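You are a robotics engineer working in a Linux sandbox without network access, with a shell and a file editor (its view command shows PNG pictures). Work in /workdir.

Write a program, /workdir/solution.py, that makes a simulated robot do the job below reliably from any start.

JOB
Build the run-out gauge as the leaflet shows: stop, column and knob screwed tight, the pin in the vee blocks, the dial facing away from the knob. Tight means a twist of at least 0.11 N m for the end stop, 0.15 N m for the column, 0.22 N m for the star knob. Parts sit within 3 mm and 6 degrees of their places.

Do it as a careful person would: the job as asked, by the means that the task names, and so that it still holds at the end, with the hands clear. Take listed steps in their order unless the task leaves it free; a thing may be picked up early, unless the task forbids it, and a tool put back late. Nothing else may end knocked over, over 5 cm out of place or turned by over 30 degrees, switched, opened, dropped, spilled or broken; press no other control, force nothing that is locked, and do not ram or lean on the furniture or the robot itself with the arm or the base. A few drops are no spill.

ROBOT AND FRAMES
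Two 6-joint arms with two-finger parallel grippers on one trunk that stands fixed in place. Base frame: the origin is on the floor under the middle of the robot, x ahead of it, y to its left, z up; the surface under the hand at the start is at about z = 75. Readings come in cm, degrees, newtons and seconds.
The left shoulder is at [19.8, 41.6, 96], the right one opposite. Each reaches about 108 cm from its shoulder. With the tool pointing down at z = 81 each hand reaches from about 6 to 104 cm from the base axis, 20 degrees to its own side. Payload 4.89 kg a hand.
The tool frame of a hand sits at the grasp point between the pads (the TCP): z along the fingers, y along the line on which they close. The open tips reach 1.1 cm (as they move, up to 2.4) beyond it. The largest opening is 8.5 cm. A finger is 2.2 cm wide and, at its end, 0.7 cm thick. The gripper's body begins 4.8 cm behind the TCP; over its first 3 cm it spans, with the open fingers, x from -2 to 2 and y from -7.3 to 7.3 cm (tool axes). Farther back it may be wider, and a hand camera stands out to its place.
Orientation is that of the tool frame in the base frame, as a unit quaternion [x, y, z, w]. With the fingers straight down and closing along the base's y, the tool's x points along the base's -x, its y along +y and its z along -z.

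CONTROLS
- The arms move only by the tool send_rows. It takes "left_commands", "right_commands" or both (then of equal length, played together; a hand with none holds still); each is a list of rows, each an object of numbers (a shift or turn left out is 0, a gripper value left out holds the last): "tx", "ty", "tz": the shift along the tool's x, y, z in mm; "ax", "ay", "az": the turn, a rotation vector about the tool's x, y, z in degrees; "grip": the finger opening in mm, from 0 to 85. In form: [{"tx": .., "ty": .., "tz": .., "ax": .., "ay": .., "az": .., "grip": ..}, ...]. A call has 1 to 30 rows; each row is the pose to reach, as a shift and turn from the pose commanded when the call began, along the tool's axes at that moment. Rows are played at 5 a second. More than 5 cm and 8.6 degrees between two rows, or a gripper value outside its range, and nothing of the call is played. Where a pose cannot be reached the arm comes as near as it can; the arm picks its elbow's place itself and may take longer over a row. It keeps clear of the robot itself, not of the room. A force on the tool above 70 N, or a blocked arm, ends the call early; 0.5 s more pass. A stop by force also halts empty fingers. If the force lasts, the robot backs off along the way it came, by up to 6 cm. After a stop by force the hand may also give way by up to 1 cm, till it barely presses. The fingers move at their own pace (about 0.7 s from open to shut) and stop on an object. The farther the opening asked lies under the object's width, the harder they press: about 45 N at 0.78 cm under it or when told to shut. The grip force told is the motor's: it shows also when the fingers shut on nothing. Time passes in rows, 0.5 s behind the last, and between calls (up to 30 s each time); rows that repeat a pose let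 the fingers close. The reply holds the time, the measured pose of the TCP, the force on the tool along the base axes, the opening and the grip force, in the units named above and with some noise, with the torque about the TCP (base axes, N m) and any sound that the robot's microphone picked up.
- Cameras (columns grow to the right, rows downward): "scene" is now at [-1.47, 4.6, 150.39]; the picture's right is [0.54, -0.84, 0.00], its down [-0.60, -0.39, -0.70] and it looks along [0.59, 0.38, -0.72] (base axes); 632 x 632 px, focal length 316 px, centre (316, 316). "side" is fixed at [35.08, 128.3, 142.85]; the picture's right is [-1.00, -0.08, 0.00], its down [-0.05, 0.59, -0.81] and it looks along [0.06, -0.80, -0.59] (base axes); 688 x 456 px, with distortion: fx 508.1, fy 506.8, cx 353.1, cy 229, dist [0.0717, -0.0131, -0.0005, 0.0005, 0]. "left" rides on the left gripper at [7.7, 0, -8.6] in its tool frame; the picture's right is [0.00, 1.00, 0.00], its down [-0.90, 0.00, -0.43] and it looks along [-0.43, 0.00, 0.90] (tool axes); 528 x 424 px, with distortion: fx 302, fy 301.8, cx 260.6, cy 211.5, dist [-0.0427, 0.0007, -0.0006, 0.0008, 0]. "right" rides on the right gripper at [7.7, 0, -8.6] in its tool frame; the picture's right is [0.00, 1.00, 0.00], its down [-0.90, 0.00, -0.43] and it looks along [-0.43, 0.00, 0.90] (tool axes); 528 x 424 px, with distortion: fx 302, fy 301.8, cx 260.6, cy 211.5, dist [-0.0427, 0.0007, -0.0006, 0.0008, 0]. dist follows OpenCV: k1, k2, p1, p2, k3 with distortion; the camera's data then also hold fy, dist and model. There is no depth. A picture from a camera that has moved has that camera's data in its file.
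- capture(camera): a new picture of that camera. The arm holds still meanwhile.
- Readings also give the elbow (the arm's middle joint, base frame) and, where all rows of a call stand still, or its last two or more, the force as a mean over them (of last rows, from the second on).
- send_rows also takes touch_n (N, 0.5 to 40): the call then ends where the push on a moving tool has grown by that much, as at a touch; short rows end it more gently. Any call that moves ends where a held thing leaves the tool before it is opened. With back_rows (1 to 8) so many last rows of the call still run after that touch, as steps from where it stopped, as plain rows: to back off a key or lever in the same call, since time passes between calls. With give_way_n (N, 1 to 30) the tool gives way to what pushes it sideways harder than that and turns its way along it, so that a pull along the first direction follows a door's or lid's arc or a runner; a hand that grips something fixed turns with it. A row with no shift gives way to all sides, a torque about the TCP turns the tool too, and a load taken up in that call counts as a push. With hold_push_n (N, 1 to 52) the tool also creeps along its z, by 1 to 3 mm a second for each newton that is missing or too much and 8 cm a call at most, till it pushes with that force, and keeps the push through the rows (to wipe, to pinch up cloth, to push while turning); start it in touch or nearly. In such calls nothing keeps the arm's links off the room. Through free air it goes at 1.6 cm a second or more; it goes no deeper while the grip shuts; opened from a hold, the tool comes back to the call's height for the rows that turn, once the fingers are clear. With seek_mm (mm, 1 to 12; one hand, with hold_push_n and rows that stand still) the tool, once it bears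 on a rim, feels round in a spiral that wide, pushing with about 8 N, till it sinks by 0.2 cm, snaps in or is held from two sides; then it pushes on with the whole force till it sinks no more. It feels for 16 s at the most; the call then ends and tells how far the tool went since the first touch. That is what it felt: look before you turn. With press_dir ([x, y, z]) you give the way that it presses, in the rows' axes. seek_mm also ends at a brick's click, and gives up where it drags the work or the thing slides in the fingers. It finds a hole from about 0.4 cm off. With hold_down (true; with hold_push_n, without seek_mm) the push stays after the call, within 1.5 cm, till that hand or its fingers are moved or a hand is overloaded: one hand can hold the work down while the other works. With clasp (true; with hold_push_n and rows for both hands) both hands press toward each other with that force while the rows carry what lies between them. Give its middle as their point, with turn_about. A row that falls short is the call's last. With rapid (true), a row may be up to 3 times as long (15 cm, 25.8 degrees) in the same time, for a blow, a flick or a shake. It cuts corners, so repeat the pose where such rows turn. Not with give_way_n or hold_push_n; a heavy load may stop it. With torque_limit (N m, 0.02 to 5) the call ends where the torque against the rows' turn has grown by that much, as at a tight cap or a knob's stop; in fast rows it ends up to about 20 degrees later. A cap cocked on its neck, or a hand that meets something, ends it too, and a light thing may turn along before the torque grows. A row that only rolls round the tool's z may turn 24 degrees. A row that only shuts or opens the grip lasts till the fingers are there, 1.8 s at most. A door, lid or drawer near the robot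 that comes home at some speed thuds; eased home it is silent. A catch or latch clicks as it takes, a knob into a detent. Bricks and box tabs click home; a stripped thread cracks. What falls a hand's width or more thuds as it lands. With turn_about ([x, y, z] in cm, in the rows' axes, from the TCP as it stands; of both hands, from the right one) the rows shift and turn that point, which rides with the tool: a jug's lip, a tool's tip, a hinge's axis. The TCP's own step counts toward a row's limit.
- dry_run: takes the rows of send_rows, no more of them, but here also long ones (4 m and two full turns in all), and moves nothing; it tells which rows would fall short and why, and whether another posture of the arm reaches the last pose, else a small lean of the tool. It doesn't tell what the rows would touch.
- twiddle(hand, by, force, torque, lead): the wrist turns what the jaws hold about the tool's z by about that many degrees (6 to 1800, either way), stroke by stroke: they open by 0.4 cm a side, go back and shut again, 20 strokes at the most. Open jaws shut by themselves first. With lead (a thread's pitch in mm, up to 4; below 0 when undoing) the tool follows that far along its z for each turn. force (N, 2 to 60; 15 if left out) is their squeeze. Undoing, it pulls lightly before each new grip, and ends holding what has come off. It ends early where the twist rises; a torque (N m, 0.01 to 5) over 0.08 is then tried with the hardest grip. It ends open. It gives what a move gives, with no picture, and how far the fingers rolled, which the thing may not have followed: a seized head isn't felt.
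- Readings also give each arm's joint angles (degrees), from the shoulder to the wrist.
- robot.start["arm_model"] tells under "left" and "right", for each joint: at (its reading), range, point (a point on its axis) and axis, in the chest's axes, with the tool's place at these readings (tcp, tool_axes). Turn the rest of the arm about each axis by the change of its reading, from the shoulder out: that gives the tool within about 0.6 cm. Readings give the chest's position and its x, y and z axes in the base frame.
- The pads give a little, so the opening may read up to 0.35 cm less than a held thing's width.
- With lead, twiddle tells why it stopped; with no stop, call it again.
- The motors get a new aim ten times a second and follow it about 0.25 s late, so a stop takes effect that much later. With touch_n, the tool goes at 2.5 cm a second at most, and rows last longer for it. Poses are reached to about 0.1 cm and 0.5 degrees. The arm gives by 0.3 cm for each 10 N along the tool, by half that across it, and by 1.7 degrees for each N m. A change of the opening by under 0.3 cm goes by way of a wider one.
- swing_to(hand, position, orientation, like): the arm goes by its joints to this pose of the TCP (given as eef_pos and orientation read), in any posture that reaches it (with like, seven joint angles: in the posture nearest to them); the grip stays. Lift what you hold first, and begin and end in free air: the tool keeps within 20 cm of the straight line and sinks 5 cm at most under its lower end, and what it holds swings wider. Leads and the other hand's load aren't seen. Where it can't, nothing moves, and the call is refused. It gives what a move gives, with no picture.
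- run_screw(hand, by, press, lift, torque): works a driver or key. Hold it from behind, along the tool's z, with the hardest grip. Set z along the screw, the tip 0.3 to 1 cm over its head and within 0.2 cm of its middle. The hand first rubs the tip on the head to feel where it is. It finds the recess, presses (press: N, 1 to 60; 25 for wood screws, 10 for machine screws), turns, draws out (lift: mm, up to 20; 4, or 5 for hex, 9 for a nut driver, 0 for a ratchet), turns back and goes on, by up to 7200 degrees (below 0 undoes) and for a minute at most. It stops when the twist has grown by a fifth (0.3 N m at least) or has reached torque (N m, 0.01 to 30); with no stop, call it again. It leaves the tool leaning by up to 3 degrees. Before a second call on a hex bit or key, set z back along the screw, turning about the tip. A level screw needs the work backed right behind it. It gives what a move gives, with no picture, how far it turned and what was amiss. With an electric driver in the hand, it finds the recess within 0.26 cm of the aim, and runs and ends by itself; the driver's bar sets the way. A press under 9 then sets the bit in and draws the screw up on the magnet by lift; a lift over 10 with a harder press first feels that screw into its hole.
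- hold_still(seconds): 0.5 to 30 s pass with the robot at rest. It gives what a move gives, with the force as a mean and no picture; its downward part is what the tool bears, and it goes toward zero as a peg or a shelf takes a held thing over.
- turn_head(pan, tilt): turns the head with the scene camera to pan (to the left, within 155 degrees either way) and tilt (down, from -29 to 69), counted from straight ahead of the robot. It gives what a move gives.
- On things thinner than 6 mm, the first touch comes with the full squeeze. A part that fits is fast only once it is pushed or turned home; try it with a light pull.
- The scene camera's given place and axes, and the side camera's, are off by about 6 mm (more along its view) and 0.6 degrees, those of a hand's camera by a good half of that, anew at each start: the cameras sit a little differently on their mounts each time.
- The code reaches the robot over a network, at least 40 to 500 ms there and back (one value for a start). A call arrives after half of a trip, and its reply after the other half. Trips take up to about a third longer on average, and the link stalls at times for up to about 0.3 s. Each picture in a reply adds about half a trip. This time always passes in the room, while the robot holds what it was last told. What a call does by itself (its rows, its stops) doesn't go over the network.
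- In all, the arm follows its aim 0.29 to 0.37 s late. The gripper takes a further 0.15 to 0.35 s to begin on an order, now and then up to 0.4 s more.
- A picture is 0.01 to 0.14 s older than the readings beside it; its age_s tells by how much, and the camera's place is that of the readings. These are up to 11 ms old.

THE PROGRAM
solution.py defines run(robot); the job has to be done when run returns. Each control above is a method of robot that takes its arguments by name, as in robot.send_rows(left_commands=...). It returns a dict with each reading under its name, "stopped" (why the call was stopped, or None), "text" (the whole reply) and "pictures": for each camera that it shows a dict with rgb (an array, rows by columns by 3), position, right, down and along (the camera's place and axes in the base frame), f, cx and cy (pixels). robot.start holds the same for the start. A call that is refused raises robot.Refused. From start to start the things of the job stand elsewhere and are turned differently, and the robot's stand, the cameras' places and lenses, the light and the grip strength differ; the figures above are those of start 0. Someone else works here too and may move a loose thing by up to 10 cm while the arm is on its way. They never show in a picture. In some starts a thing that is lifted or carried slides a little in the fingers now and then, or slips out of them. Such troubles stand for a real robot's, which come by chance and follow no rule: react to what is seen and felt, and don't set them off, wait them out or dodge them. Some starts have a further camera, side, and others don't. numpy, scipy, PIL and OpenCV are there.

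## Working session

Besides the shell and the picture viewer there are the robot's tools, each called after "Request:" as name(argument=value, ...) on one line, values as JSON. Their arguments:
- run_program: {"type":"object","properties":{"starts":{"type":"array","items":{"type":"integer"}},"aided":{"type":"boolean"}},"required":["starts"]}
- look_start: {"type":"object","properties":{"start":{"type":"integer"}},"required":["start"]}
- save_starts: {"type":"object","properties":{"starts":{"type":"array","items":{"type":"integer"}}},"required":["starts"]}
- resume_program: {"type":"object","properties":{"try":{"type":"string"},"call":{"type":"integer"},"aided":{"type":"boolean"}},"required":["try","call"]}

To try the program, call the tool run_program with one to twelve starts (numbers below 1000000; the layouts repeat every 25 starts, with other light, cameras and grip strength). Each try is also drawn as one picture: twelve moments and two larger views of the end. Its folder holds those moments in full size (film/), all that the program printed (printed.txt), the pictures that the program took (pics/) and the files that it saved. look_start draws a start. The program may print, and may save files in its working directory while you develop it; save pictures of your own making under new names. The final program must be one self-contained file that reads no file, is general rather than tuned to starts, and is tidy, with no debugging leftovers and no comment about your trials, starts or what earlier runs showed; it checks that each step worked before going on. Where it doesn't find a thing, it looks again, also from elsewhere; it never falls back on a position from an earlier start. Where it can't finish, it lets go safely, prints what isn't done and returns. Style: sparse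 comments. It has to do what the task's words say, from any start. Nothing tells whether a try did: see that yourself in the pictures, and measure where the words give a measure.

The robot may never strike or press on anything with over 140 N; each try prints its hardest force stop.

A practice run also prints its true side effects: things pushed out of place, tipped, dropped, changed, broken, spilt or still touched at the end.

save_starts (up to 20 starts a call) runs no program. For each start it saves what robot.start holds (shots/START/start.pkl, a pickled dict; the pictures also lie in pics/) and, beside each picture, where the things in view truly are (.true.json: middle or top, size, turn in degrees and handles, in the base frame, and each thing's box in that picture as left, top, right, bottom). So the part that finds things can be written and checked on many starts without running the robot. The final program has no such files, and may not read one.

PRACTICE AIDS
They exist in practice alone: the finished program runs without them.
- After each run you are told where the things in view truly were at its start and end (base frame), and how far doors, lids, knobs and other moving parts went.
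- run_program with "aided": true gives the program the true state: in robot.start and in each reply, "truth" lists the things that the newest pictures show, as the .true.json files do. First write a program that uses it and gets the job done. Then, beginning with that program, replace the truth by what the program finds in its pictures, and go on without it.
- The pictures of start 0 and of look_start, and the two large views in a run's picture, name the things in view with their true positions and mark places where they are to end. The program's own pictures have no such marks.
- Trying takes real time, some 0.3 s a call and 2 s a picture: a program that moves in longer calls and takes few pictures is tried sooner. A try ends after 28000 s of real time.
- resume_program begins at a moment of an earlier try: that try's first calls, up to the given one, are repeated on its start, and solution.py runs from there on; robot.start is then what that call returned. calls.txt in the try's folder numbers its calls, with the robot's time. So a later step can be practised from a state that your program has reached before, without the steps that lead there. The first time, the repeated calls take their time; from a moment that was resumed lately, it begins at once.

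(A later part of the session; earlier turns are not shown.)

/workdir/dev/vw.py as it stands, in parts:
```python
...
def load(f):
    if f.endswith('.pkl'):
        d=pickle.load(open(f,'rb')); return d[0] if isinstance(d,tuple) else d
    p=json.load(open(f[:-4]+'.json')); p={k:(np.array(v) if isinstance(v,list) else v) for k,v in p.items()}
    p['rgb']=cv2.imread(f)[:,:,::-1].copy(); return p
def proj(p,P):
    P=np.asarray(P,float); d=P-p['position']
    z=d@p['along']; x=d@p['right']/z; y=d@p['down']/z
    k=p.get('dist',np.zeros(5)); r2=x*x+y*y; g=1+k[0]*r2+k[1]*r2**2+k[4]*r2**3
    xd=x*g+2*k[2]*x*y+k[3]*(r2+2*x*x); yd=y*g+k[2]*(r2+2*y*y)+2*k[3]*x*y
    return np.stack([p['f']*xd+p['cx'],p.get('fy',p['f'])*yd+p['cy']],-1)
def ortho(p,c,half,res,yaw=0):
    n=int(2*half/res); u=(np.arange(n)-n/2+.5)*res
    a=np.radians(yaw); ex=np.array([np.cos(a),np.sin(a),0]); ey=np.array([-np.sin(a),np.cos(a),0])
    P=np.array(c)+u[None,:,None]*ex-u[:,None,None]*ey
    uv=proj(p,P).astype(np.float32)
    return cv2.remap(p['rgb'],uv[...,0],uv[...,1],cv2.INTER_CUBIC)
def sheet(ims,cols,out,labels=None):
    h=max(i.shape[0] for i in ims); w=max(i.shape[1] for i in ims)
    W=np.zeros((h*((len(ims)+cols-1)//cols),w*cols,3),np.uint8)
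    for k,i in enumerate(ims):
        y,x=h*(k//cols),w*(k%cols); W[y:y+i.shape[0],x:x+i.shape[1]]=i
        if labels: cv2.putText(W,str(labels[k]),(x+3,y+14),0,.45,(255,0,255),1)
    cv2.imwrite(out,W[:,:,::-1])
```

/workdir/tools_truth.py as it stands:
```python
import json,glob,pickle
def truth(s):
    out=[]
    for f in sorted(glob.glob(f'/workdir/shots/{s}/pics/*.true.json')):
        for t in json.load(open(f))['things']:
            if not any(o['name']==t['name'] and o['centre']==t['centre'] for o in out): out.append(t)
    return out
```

View /workdir/pics/a.png

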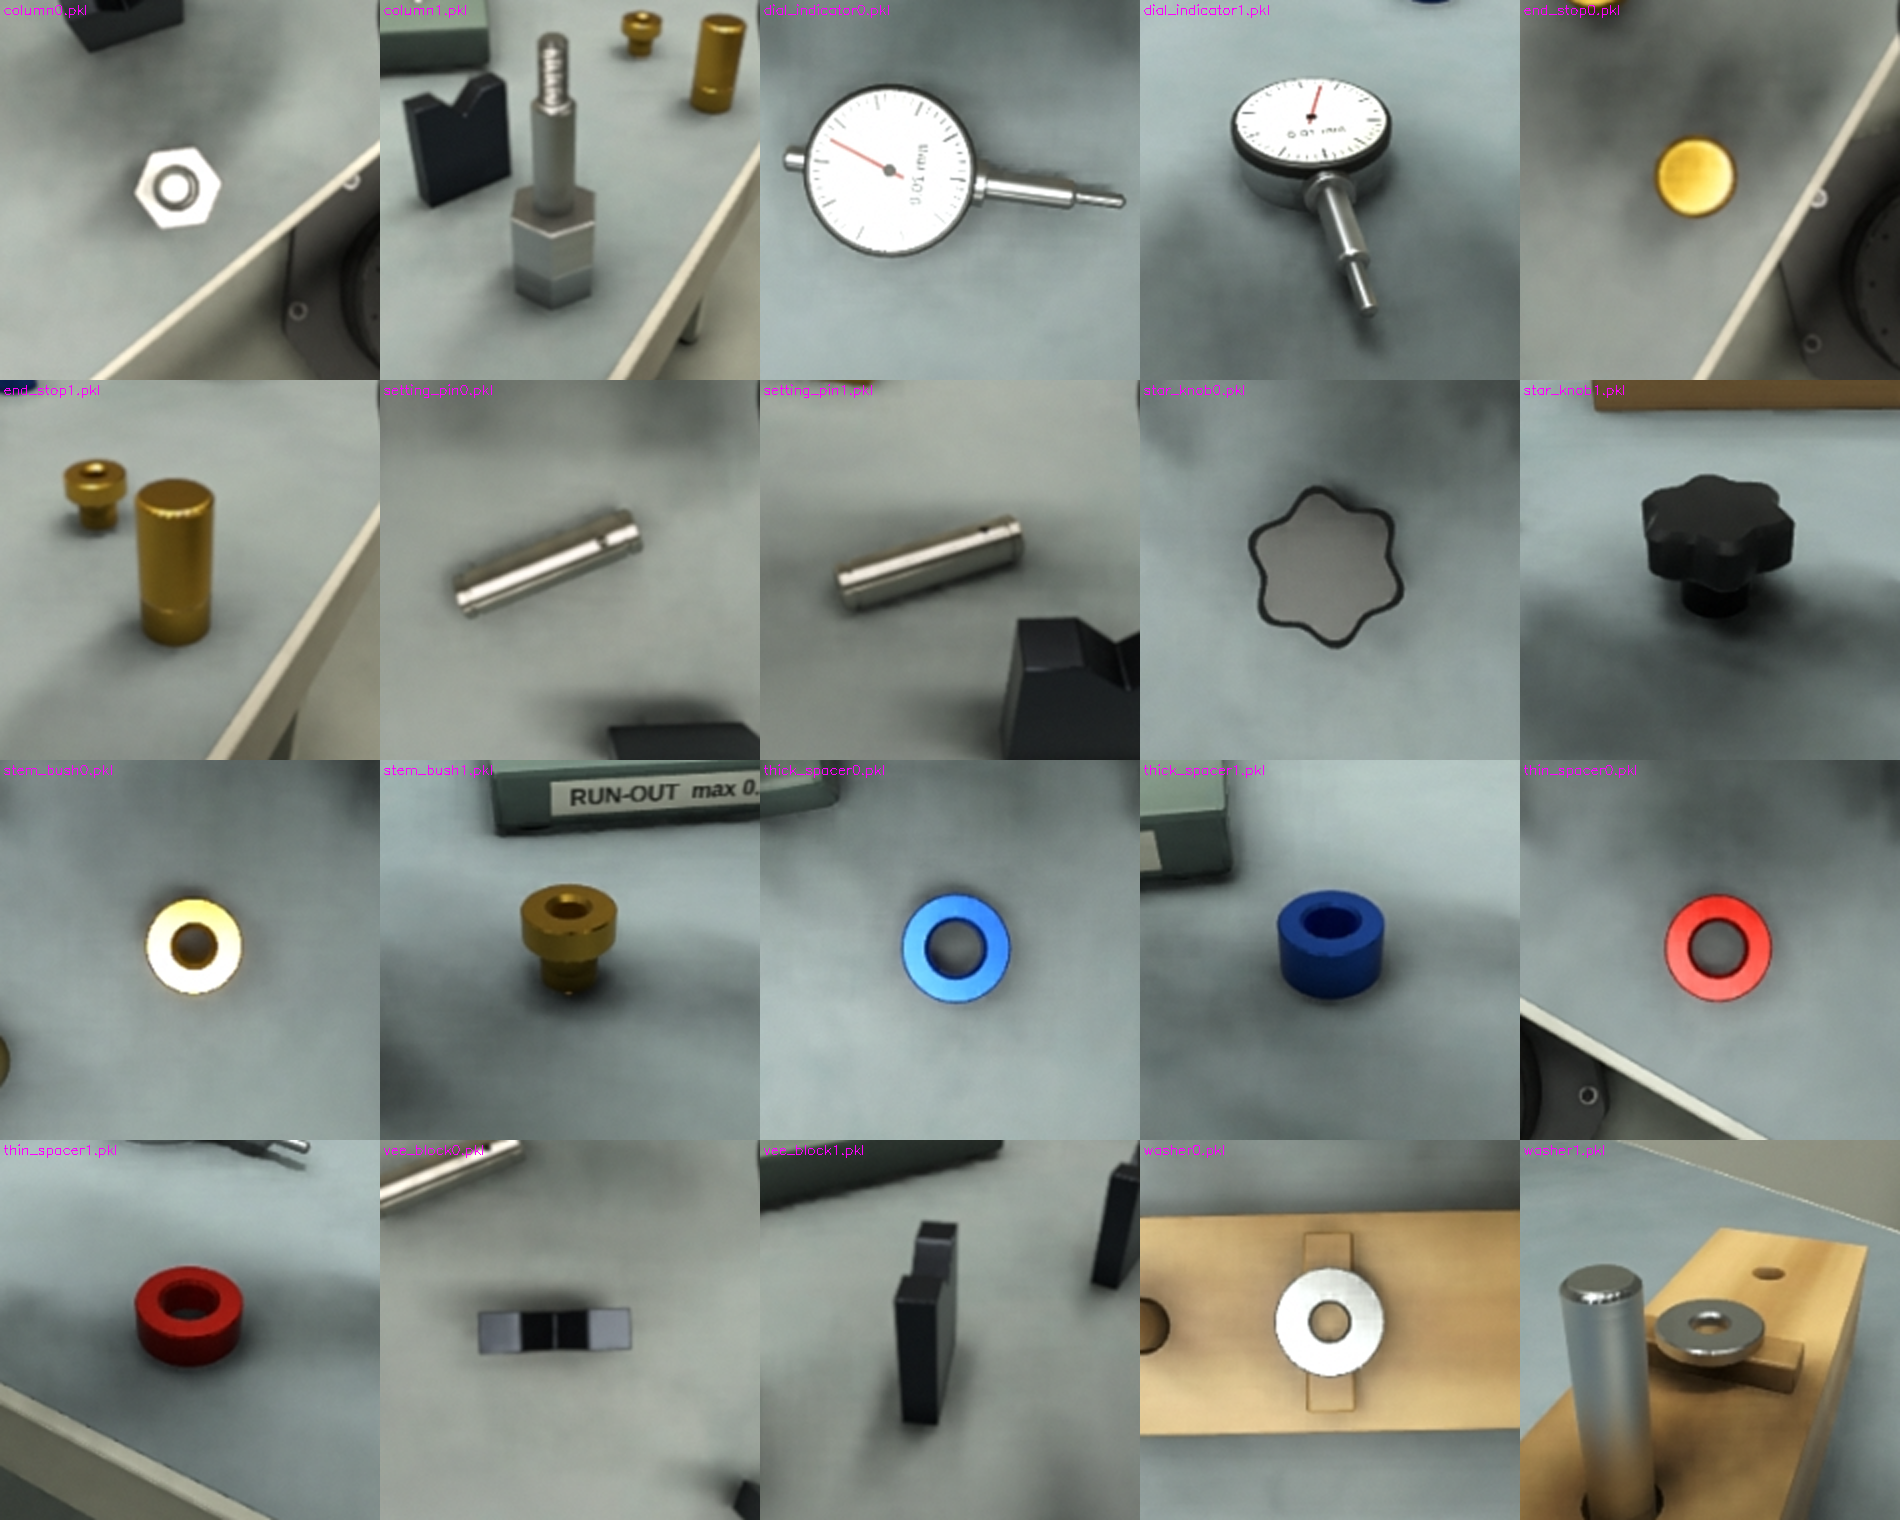

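View /workdir/pics/b.png

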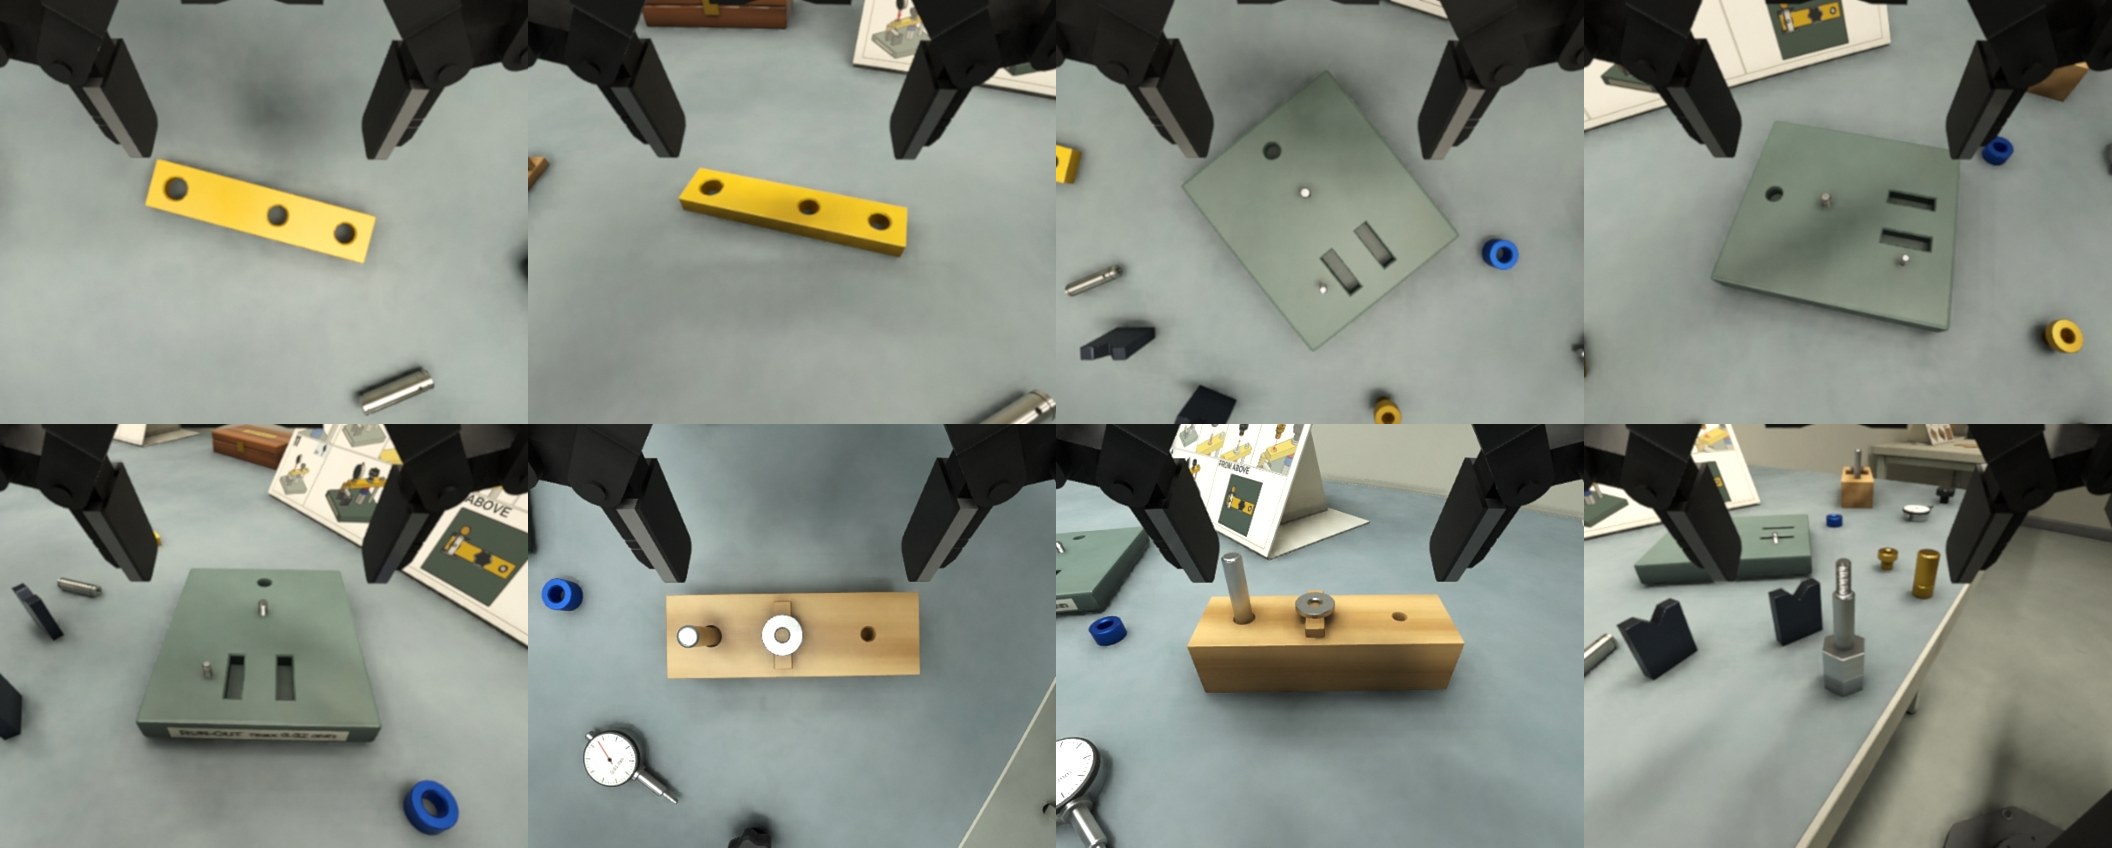

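```bash
cd /workdir; cat >> dev/vw.py <<'E'
def grid(im,half,res,step=1.0):
    im=im.copy(); n=im.shape[0]
    for k in np.arange(-np.floor(half/step),np.floor(half/step)+1):
        q=int(round(n/2+k*step/res-.5))
        ov=im.copy(); c=(255,0,255) if k==0 else (0,255,255)
        cv2.line(ov,(q,0),(q,n),c,1); cv2.line(ov,(0,q),(n,q),c,1)
        im=cv2.addWeighted(ov,.35,im,.65,0)
    return im
def vplane(p,c,halfw,halfh,res):
    d=np.array(c)-p['position']; d[2]=0; d/=np.linalg.norm(d); ex=np.array([d[1],-d[0],0])
    n=int(2*halfh/res); m=int(2*halfw/res)
    P=np.array(c)+((np.arange(m)-m/2+.5)*res)[None,:,None]*ex-((np.arange(n)-n/2+.5)*res)[:,None,None]*np.array([0,0,1.])
    uv=proj(p,P).astype(np.float32)
    return cv2.remap(p['rgb'],uv[...,0],uv[...,1],cv2.INTER_CUBIC)
E
python3 -c "
from dev.vw import *
D='runs/005_start5/'
ims=[grid(ortho(load(D+'gauge_base%d.pkl'%k),[58.6,8.3,77.2],10,.03,-51),10,.03) for k in range(3)]
ims+=[grid(ortho(load(D+'gauge_arm0.pkl'),[64.1,36.7,76.2],10,.03,165),10,.03)]
ims+=[grid(ortho(load(D+'parts_holder%d.pkl'%k),[61.5,-24.6,79.6],10,.03,-59),10,.03) for k in range(2)]
sheet(ims,3,'pics/a.png')
"
```

```text
(no output)
```

View /workdir/pics/a.png

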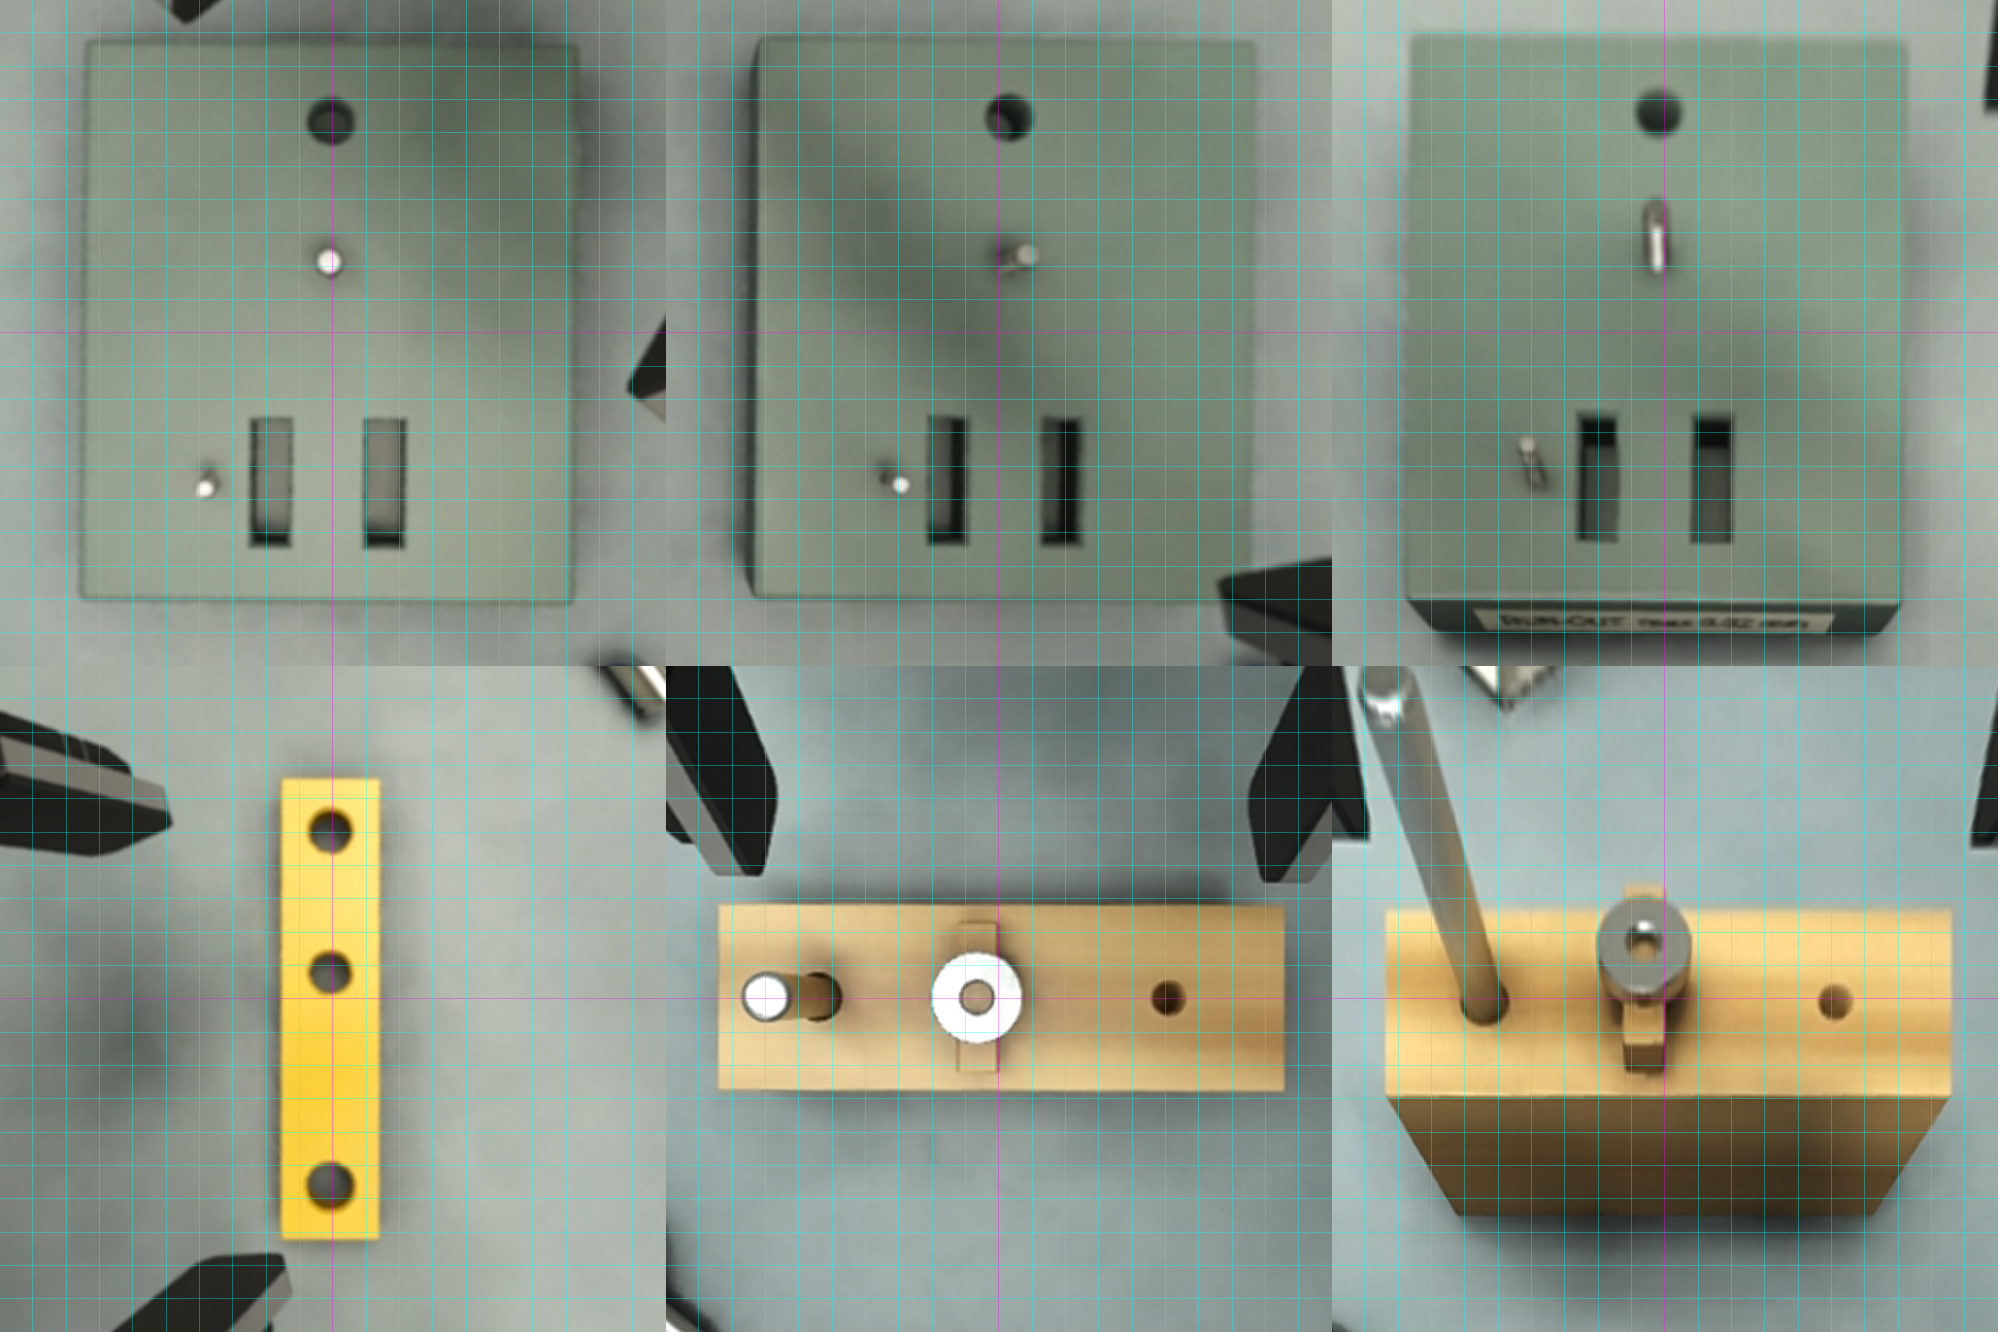

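```bash
cd /workdir; python3 -c "
from tools_truth import *
import numpy as np
for s in range(25):
    T=truth(s); o=[]
    for t in T:
        c=t['centre']; dl=np.hypot(c[0]-6,c[1]-42); dr=np.hypot(c[0]-6,c[1]+42)
        if t['name']=='gauge base': b=(dl,dr); B=t
    best=0 if b[0]<b[1] else 1
    for t in T:
        if t['name'] in('leaflet','outer plate','gauge base','parts holder'): continue
        c=t['centre']; d=(np.hypot(c[0]-6,c[1]-42),np.hypot(c[0]-6,c[1]+42))
        if not any(27<d[i]<90 and 33<b[i]<84 for i in(0,1)): o.append('%s %.0f/%.0f'%(t['name'],*d))
    print(s,'base %.0f/%.0f'%b,o)
"
python3 -c "
from dev.vw import *
ims=[]
for s in range(25):
    p=load(f'shots/{s}/pics/000_right.png'); ims.append(cv2.resize(p['rgb'][::-1,::-1],(396,318),interpolation=cv2.INTER_AREA)); print(s,p['rgb'].shape,p['f'],p.get('dist'),p.get('model'),end=' | ')
    q=load(f'shots/{s}/pics/000_scene.png'); print(q['rgb'].shape,q['f'],q['position'])
sheet(ims,5,'pics/a.png',list(range(25)))
"
```

```text
0 base 41/99 ['thick spacer 26/97', 'column 27/78']
1 base 35/84 []
2 base 76/86 []
3 base 84/82 ['gauge arm 98/107', 'end stop 103/108']
4 base 34/95 ['end stop 25/101', 'star knob 21/92']
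5 base 62/73 []
6 base 82/72 ['setting pin 91/98', 'column 94/110']
7 base 37/94 ['star knob 26/103']
8 base 48/100 []
9 base 77/78 ['gauge arm 97/108', 'end stop 94/119']
10 base 42/95 []
11 base 77/72 ['gauge arm 99/100']
12 base 44/95 []
13 base 78/74 ['gauge arm 93/112', 'column 96/99']
14 base 79/79 []
15 base 44/91 ['star knob 24/81']
16 base 38/84 []
17 base 81/82 ['gauge arm 95/106']
18 base 88/69 ['vee block 86/102', 'setting pin 97/91', 'column 97/103']
19 base 84/74 ['vee block 72/92', 'vee block 86/107']
20 base 75/75 ['setting pin 93/102', 'gauge arm 97/99', 'end stop 96/109']
21 base 90/84 ['vee block 87/96', 'vee block 79/105', 'setting pin 90/110', 'thick spacer 80/96', 'gauge arm 99/104']
22 base 50/89 []
23 base 39/95 []
24 base 94/72 ['vee block 80/97', 'vee block 98/106', 'gauge arm 96/91', 'column 94/110']
0 (424, 528, 3) 302.0 [-0.0427  0.0007 -0.0006  0.0008  0.    ] radial | (632, 632, 3) 315.6 [ -1.47   4.6  150.39]
1 (424, 528, 3) 302.0 [-0.0427  0.0007 -0.0006  0.0008  0.    ] radial | (632, 632, 3) 289.8 [ -1.99   3.9  149.25]
2 (424, 528, 3) 302.0 [-0.0427  0.0007 -0.0006  0.0008  0.    ] radial | (632, 632, 3) 326.2 [1.0000e-02 7.2000e-01 1.5066e+02]
3 (424, 528, 3) 302.0 [-0.0427  0.0007 -0.0006  0.0008  0.    ] radial | (632, 632, 3) 290.0 [ -0.9   -0.76 149.31]
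4 (424, 528, 3) 302.0 [-0.0427  0.0007 -0.0006  0.0008  0.    ] radial | (632, 632, 3) 241.2 [ -1.71   4.79 150.24]
5 (424, 528, 3) 302.0 [-0.0427  0.0007 -0.0006  0.0008  0.    ] radial | (632, 632, 3) 260.1 [-1.0300e+00  5.0000e-02  1.4912e+02]
6 (424, 528, 3) 302.0 [-0.0427  0.0007 -0.0006  0.0008  0.    ] radial | (632, 632, 3) 258.5 [ -0.54  -0.69 149.79]
7 (424, 528, 3) 302.0 [-0.0427  0.0007 -0.0006  0.0008  0.    ] radial | (632, 632, 3) 240.8 [ -2.77   5.05 149.27]
8 (424, 528, 3) 302.0 [-0.0427  0.0007 -0.0006  0.0008  0.    ] radial | (632, 632, 3) 276.7 [ -1.85   4.29 149.66]
9 (424, 528, 3) 302.0 [-0.0427  0.0007 -0.0006  0.0008  0.    ] radial | (632, 632, 3) 296.1 [ -1.2    0.57 148.94]
10 (424, 528, 3) 302.0 [-0.0427  0.0007 -0.0006  0.0008  0.    ] radial | (632, 632, 3) 271.1 [ -1.55   3.63 149.57]
11 (424, 528, 3) 302.0 [-0.0427  0.0007 -0.0006  0.0008  0.    ] radial | (632, 632, 3) 282.3 [ -0.73  -0.41 149.51]
12 (424, 528, 3) 302.0 [-0.0427  0.0007 -0.0006  0.0008  0.    ] radial | (632, 632, 3) 319.2 [ -2.39   3.65 148.7 ]
13 (424, 528, 3) 302.0 [-0.0427  0.0007 -0.0006  0.0008  0.    ] radial | (632, 632, 3) 270.0 [ -0.55  -0.48 149.75]
14 (424, 528, 3) 302.0 [-0.0427  0.0007 -0.0006  0.0008  0.    ] radial | (632, 632, 3) 294.1 [-5.0000e-02  1.3000e-01  1.5049e+02]
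15 (424, 528, 3) 302.0 [-0.0427  0.0007 -0.0006  0.0008  0.    ] radial | (632, 632, 3) 306.2 [ -3.5    5.01 148.64]
16 (424, 528, 3) 302.0 [-0.0427  0.0007 -0.0006  0.0008  0.    ] radial | (632, 632, 3) 302.6 [ -2.36   4.22 149.07]
17 (424, 528, 3) 302.0 [-0.0427  0.0007 -0.0006  0.0008  0.    ] radial | (632, 632, 3) 308.2 [ -0.27   0.34 150.14]
18 (424, 528, 3) 302.0 [-0.0427  0.0007 -0.0006  0.0008  0.    ] radial | (632, 632, 3) 258.0 [ -0.39  -2.8  150.72]
19 (424, 528, 3) 302.0 [-0.0427  0.0007 -0.0006  0.0008  0.    ] radial | (632, 632, 3) 300.8 [ -0.7   -1.03 149.61]
20 (424, 528, 3) 302.0 [-0.0427  0.0007 -0.0006  0.0008  0.    ] radial | (632, 632, 3) 316.8 [ -1.39  -1.27 148.82]
21 (424, 528, 3) 302.0 [-0.0427  0.0007 -0.0006  0.0008  0.    ] radial | (632, 632, 3) 245.5 [ -0.53   0.4  149.77]
22 (424, 528, 3) 302.0 [-0.0427  0.0007 -0.0006  0.0008  0.    ] radial | (632, 632, 3) 327.5 [ -1.62   3.55 149.43]
23 (424, 528, 3) 302.0 [-0.0427  0.0007 -0.0006  0.0008  0.    ] radial | (632, 632, 3) 247.7 [ -2.64   4.44 148.94]
24 (424, 528, 3) 302.0 [-0.0427  0.0007 -0.0006  0.0008  0.    ] radial | (632, 632, 3) 297.8 [ -0.49  -1.77 150.11]
```

View /workdir/pics/a.png

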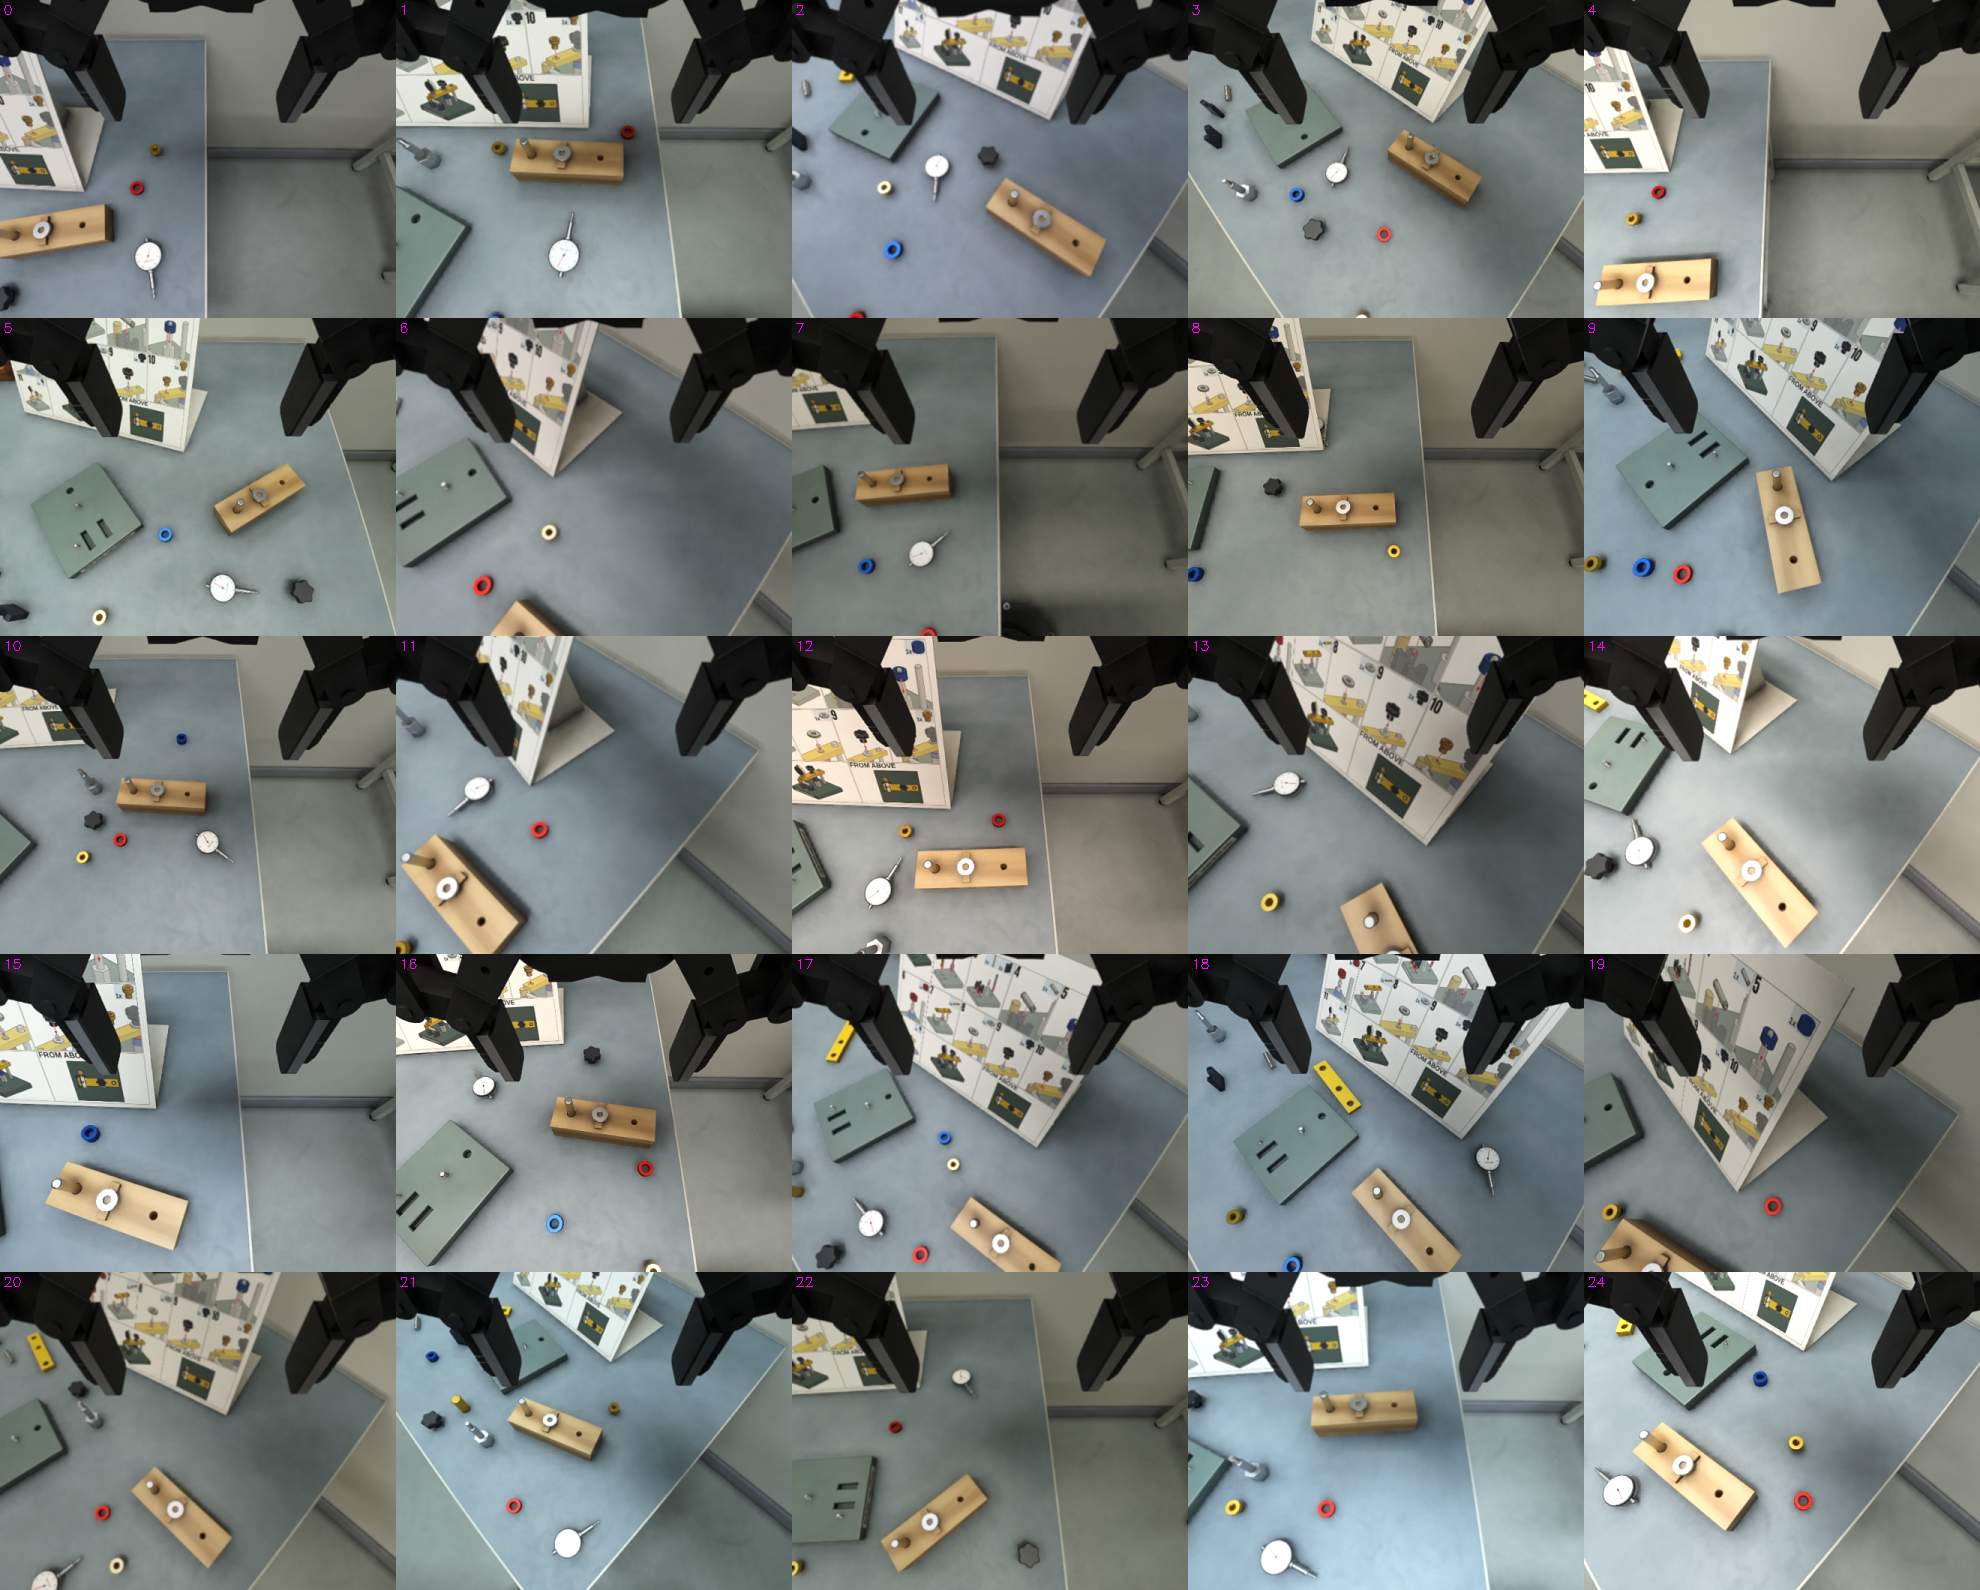

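```bash
cd /workdir; cat > dev/kin0.py <<'E'
import numpy as np, cv2, pickle
from scipy.spatial.transform import Rotation
UP=np.array([0.,0.,1.])
MIRROR=np.diag([1.,-1.,1.])
def rot(axis,deg): return Rotation.from_rotvec(np.asarray(axis,float)*np.radians(deg)).as_matrix()
def rz(deg): return rot(UP,deg)
def down(yaw=0.,pitch=0.): return rz(yaw)@rot([0,-1,0],pitch)@np.diag([-1.,1.,-1.])
ROOT=np.array([6.,-42.,96.]); UPPER,FORE,SIDE,WRIST,HAND=42.5,39.2,13.4,10.,24.2
LIM=np.array([[-170,170],[-95,112],[2,164],[-66,273],[-170,170],[-175,175.]])
def ik(h,p,R):
    p=np.asarray(p,float)
    if h=='left': p,R=MIRROR@p,MIRROR@R@MIRROR
    t=R[:,2]; W=p-HAND*t-ROOT; r=np.hypot(W[0],W[1])
    if r<=SIDE+1: return None
    q0=np.arctan2(W[1],W[0])-np.arcsin(SIDE/r)
    u=np.array([np.cos(q0),np.sin(q0),0]); v=np.array([-u[1],u[0],0])
    w=np.cross(t,v); w/=np.linalg.norm(w)+1e-9
    a,b=(W-WRIST*w)@u,(W-WRIST*w)[2]
    c=(a*a+b*b-UPPER**2-FORE**2)/(2*UPPER*FORE)
    if abs(c)>1: return None
    q2=np.arccos(c); q1=np.arctan2(a,b)-np.arctan2(FORE*np.sin(q2),UPPER+FORE*c)
    phi=np.arctan2(-w[2],w@u)
    return np.degrees([q0,q1,q2,q1+q2-phi,np.pi/2-np.arcsin(t@v),np.arctan2(-R[:,0]@np.cross(t,w),-R[:,0]@w)])
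def fk(h,q):
    q0,q1,q2,q3,q4,q5=np.radians(q)
    u=np.array([np.cos(q0),np.sin(q0),0]); v=np.array([-u[1],u[0],0]); phi=q1+q2-q3
    w=np.cos(phi)*u-np.sin(phi)*UP; d=-np.sin(phi)*u-np.cos(phi)*UP
    t=d*np.sin(q4)+v*np.cos(q4); x=-w*np.cos(q5)-np.cross(t,w)*np.sin(q5)
    p=ROOT+(UPPER*np.sin(q1)+FORE*np.sin(q1+q2))*u+(UPPER*np.cos(q1)+FORE*np.cos(q1+q2))*UP+SIDE*v+WRIST*w+HAND*t
    R=np.c_[x,np.cross(t,x),t]
    return (MIRROR@p,MIRROR@R@MIRROR) if h=='left' else (p,R)
class Bot:
    def __init__(s,robot): s.r=robot; s.last=robot.start
    def pose(s,h): return np.array(s.last[h+'_eef_pos']),Rotation.from_quat(s.last[h+'_orientation']).as_matrix()
    def call(s,name,**k):
        r=getattr(s.r,name)(**k)
        if 'left_eef_pos' in r: s.last=r
        if r['stopped']: print('  stopped:',r['stopped'])
        return r
    def play(s,h,poses,grip=None,**k):
        p0,R0=s.pose(h)
        for i in range(0,len(poses),30):
            rows=[]
            for p,R in poses[i:i+30]:
                row=dict(zip(('tx','ty','tz','ax','ay','az'),map(float,np.r_[R0.T@(p-p0)*10,Rotation.from_matrix(R0.T@R).as_rotvec(degrees=True)])))
                if grip is not None: row['grip']=grip*10
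                rows.append(row)
            r=s.call('send_rows',**{h+'_commands':rows},**k)
            if r['stopped']: break
            p0,R0=p,R
        return r
    def line(s,h,p,R=None,step=3.,pad=0,**k):
        p0,R0=s.pose(h); p=np.array(p,float)
        R=R0 if R is None else R
        w=Rotation.from_matrix(R0.T@R).as_rotvec(degrees=True)
        n=int(max(1,np.ceil(np.linalg.norm(p-p0)/step),np.ceil(np.linalg.norm(w)/8)))
        return s.play(h,[(p0+(p-p0)*f,R0@rot(w,f)) for f in list(np.arange(1,n+1)/n)+[1]*pad],**k)
    def joint(s,h,p,R,**k):
        qa=ik(h,*s.pose(h)); qb=ik(h,p,R)
        n=2
        while True:
            P=[fk(h,qa+(qb-qa)*f) for f in np.arange(n+1)/n]
            if all(np.linalg.norm(a[0]-b[0])<4.5 and Rotation.from_matrix(a[1].T@b[1]).magnitude()<np.radians(8) for a,b in zip(P,P[1:])): break
            n+=1
        return s.play(h,P[1:],**k)
    def rel(s,h,rows,**k): return s.call('send_rows',**{h+'_commands':rows},**k)
    def grip(s,h,g): return s.rel(h,[{'grip':g*10}]*2)
    def snap(s,cam,name=None):
        p=s.call('capture',camera=cam)['pictures'][cam]
        if name: pickle.dump((p,{k:v for k,v in s.last.items() if k!='pictures'}),open(name+'.pkl','wb'))
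        return p
    def aim(s,target,dist,yaw,elev):
        R=down(yaw,90-25.5-elev)
        return np.array(target)-R@np.array([-.43,0,.903])*dist-R@np.array([7.7,0,-8.6]),R
    def show(s,h,tag=''):
        L=s.last; print(tag,'t',L['t'],L[h+'_eef_pos'],L[h+'_orientation'],'F',L[h+'_ft_force'],'M',L[h+'_moment'],'gap',L[h+'_finger_gap'],L[h+'_gripper_force'])
    def extra(s):
        print('   text:',[l for l in s.last['text'].split('\n') if not l.startswith(('left','right','chest','head','t:','truth'))])
E
python3 - <<'E'
import pickle
exec(open('/workdir/dev/kin0.py').read())
for f in ['runs/005_start5/column1.pkl','runs/005_start5/washer1.pkl','runs/005_start5/dial_indicator1.pkl']:
    p,L=pickle.load(open(f,'rb'))
    for h in('left','right'):
        P,R=np.array(L[h+'_eef_pos']),Rotation.from_quat(L[h+'_orientation']).as_matrix()
        q=ik(h,P,R); print(np.round(q,1),L[h+'_joint angles'],np.abs(fk(h,q)[0]-P).max().round(4),np.abs(fk(h,q)[1]-R).max().round(4))
E
cat > solution.py <<'E'
exec(open('/workdir/dev/kin0.py').read())
def run(robot):
    b=Bot(robot); h='left'
    b.joint(h,[48,40,82],down()); b.show(h,'arr')
    b.call('hold_still',seconds=1); b.show(h,'still')
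    for i in range(3): b.line(h,[48,40,82],down()); b.show(h,'corr')
    for d in (0.3,0.3,0.3,-0.3,-0.3,1,-1): b.rel(h,[{'tx':d}]); b.show(h,'tx %s'%d)
    for g in (0,1.2,2.5,4,6,8.5):
        b.grip(h,g); b.line(h,[48,40,78.2]); b.snap(h,'own%02d'%(g*10))
        b.line(h,[48,40,75.6],step=.15,touch_n=3); b.show(h,'touch %s'%g); b.extra()
        b.call('hold_still',seconds=.5); b.show(h,'   still')
        b.line(h,[48,40,79])
    b.line(h,[48,40,95])
    b.joint('right',[45,-35,100],down())
    for k,(yaw,el) in enumerate([(0,64.5),(90,64.5),(-90,64.5),(-160,64.5),(40,45),(-50,45),(0,88)]):
        b.joint(h,*b.aim([58.6,8.3,77.2],22,yaw,el)); b.call('hold_still',seconds=.5); b.snap(h,'cal%d'%k)
    b.joint(h,[50,20,97],down())
    b.joint('right',*b.aim([50,20,101],30,90,10))
    for yaw in (0,90):
        for g in (1.2,4,8.5):
            b.joint(h,[50,20,97],down(yaw),grip=g); b.call('hold_still',seconds=1.); b.snap('right','oth%d_%02d'%(yaw,g*10))
    r=b.r.dry_run(left_commands=[{'tx':-300},{'tx':-600}]); print(r)
E
```

```text
[ -7.8 -12.4 159.5 158.2  64.9 -64.7] [-7.8, -12.4, 0.0, 159.4, 158.1, 65.0, -64.7] 0.0 0.0
[-15.1  -8.3 111.6 103.3  90.  -15.1] [-15.1, -8.3, 0.0, 111.6, 103.3, 90.0, -15.1] 0.0 0.0
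[-21.1  -8.1 111.2 103.1  90.2 -21.4] [-21.1, -8.1, 0.0, 111.1, 103.1, 90.2, -21.3] 0.0 0.0
[ 17.3  26.2 120.1 166.6 118.4  51.6] [17.3, 26.2, 0.0, 120.1, 166.6, 118.5, 51.7] 0.0 0.0
[-21.1  -8.1 111.2 103.1  90.2 -21.4] [-21.1, -8.1, 0.0, 111.1, 103.1, 90.2, -21.3] 0.0 0.0
[ -1.9  12.5 142.6 163.1  66.9 -70.5] [-1.9, 12.6, 0.0, 142.6, 163.2, 66.9, -70.5] 0.0 0.0
```

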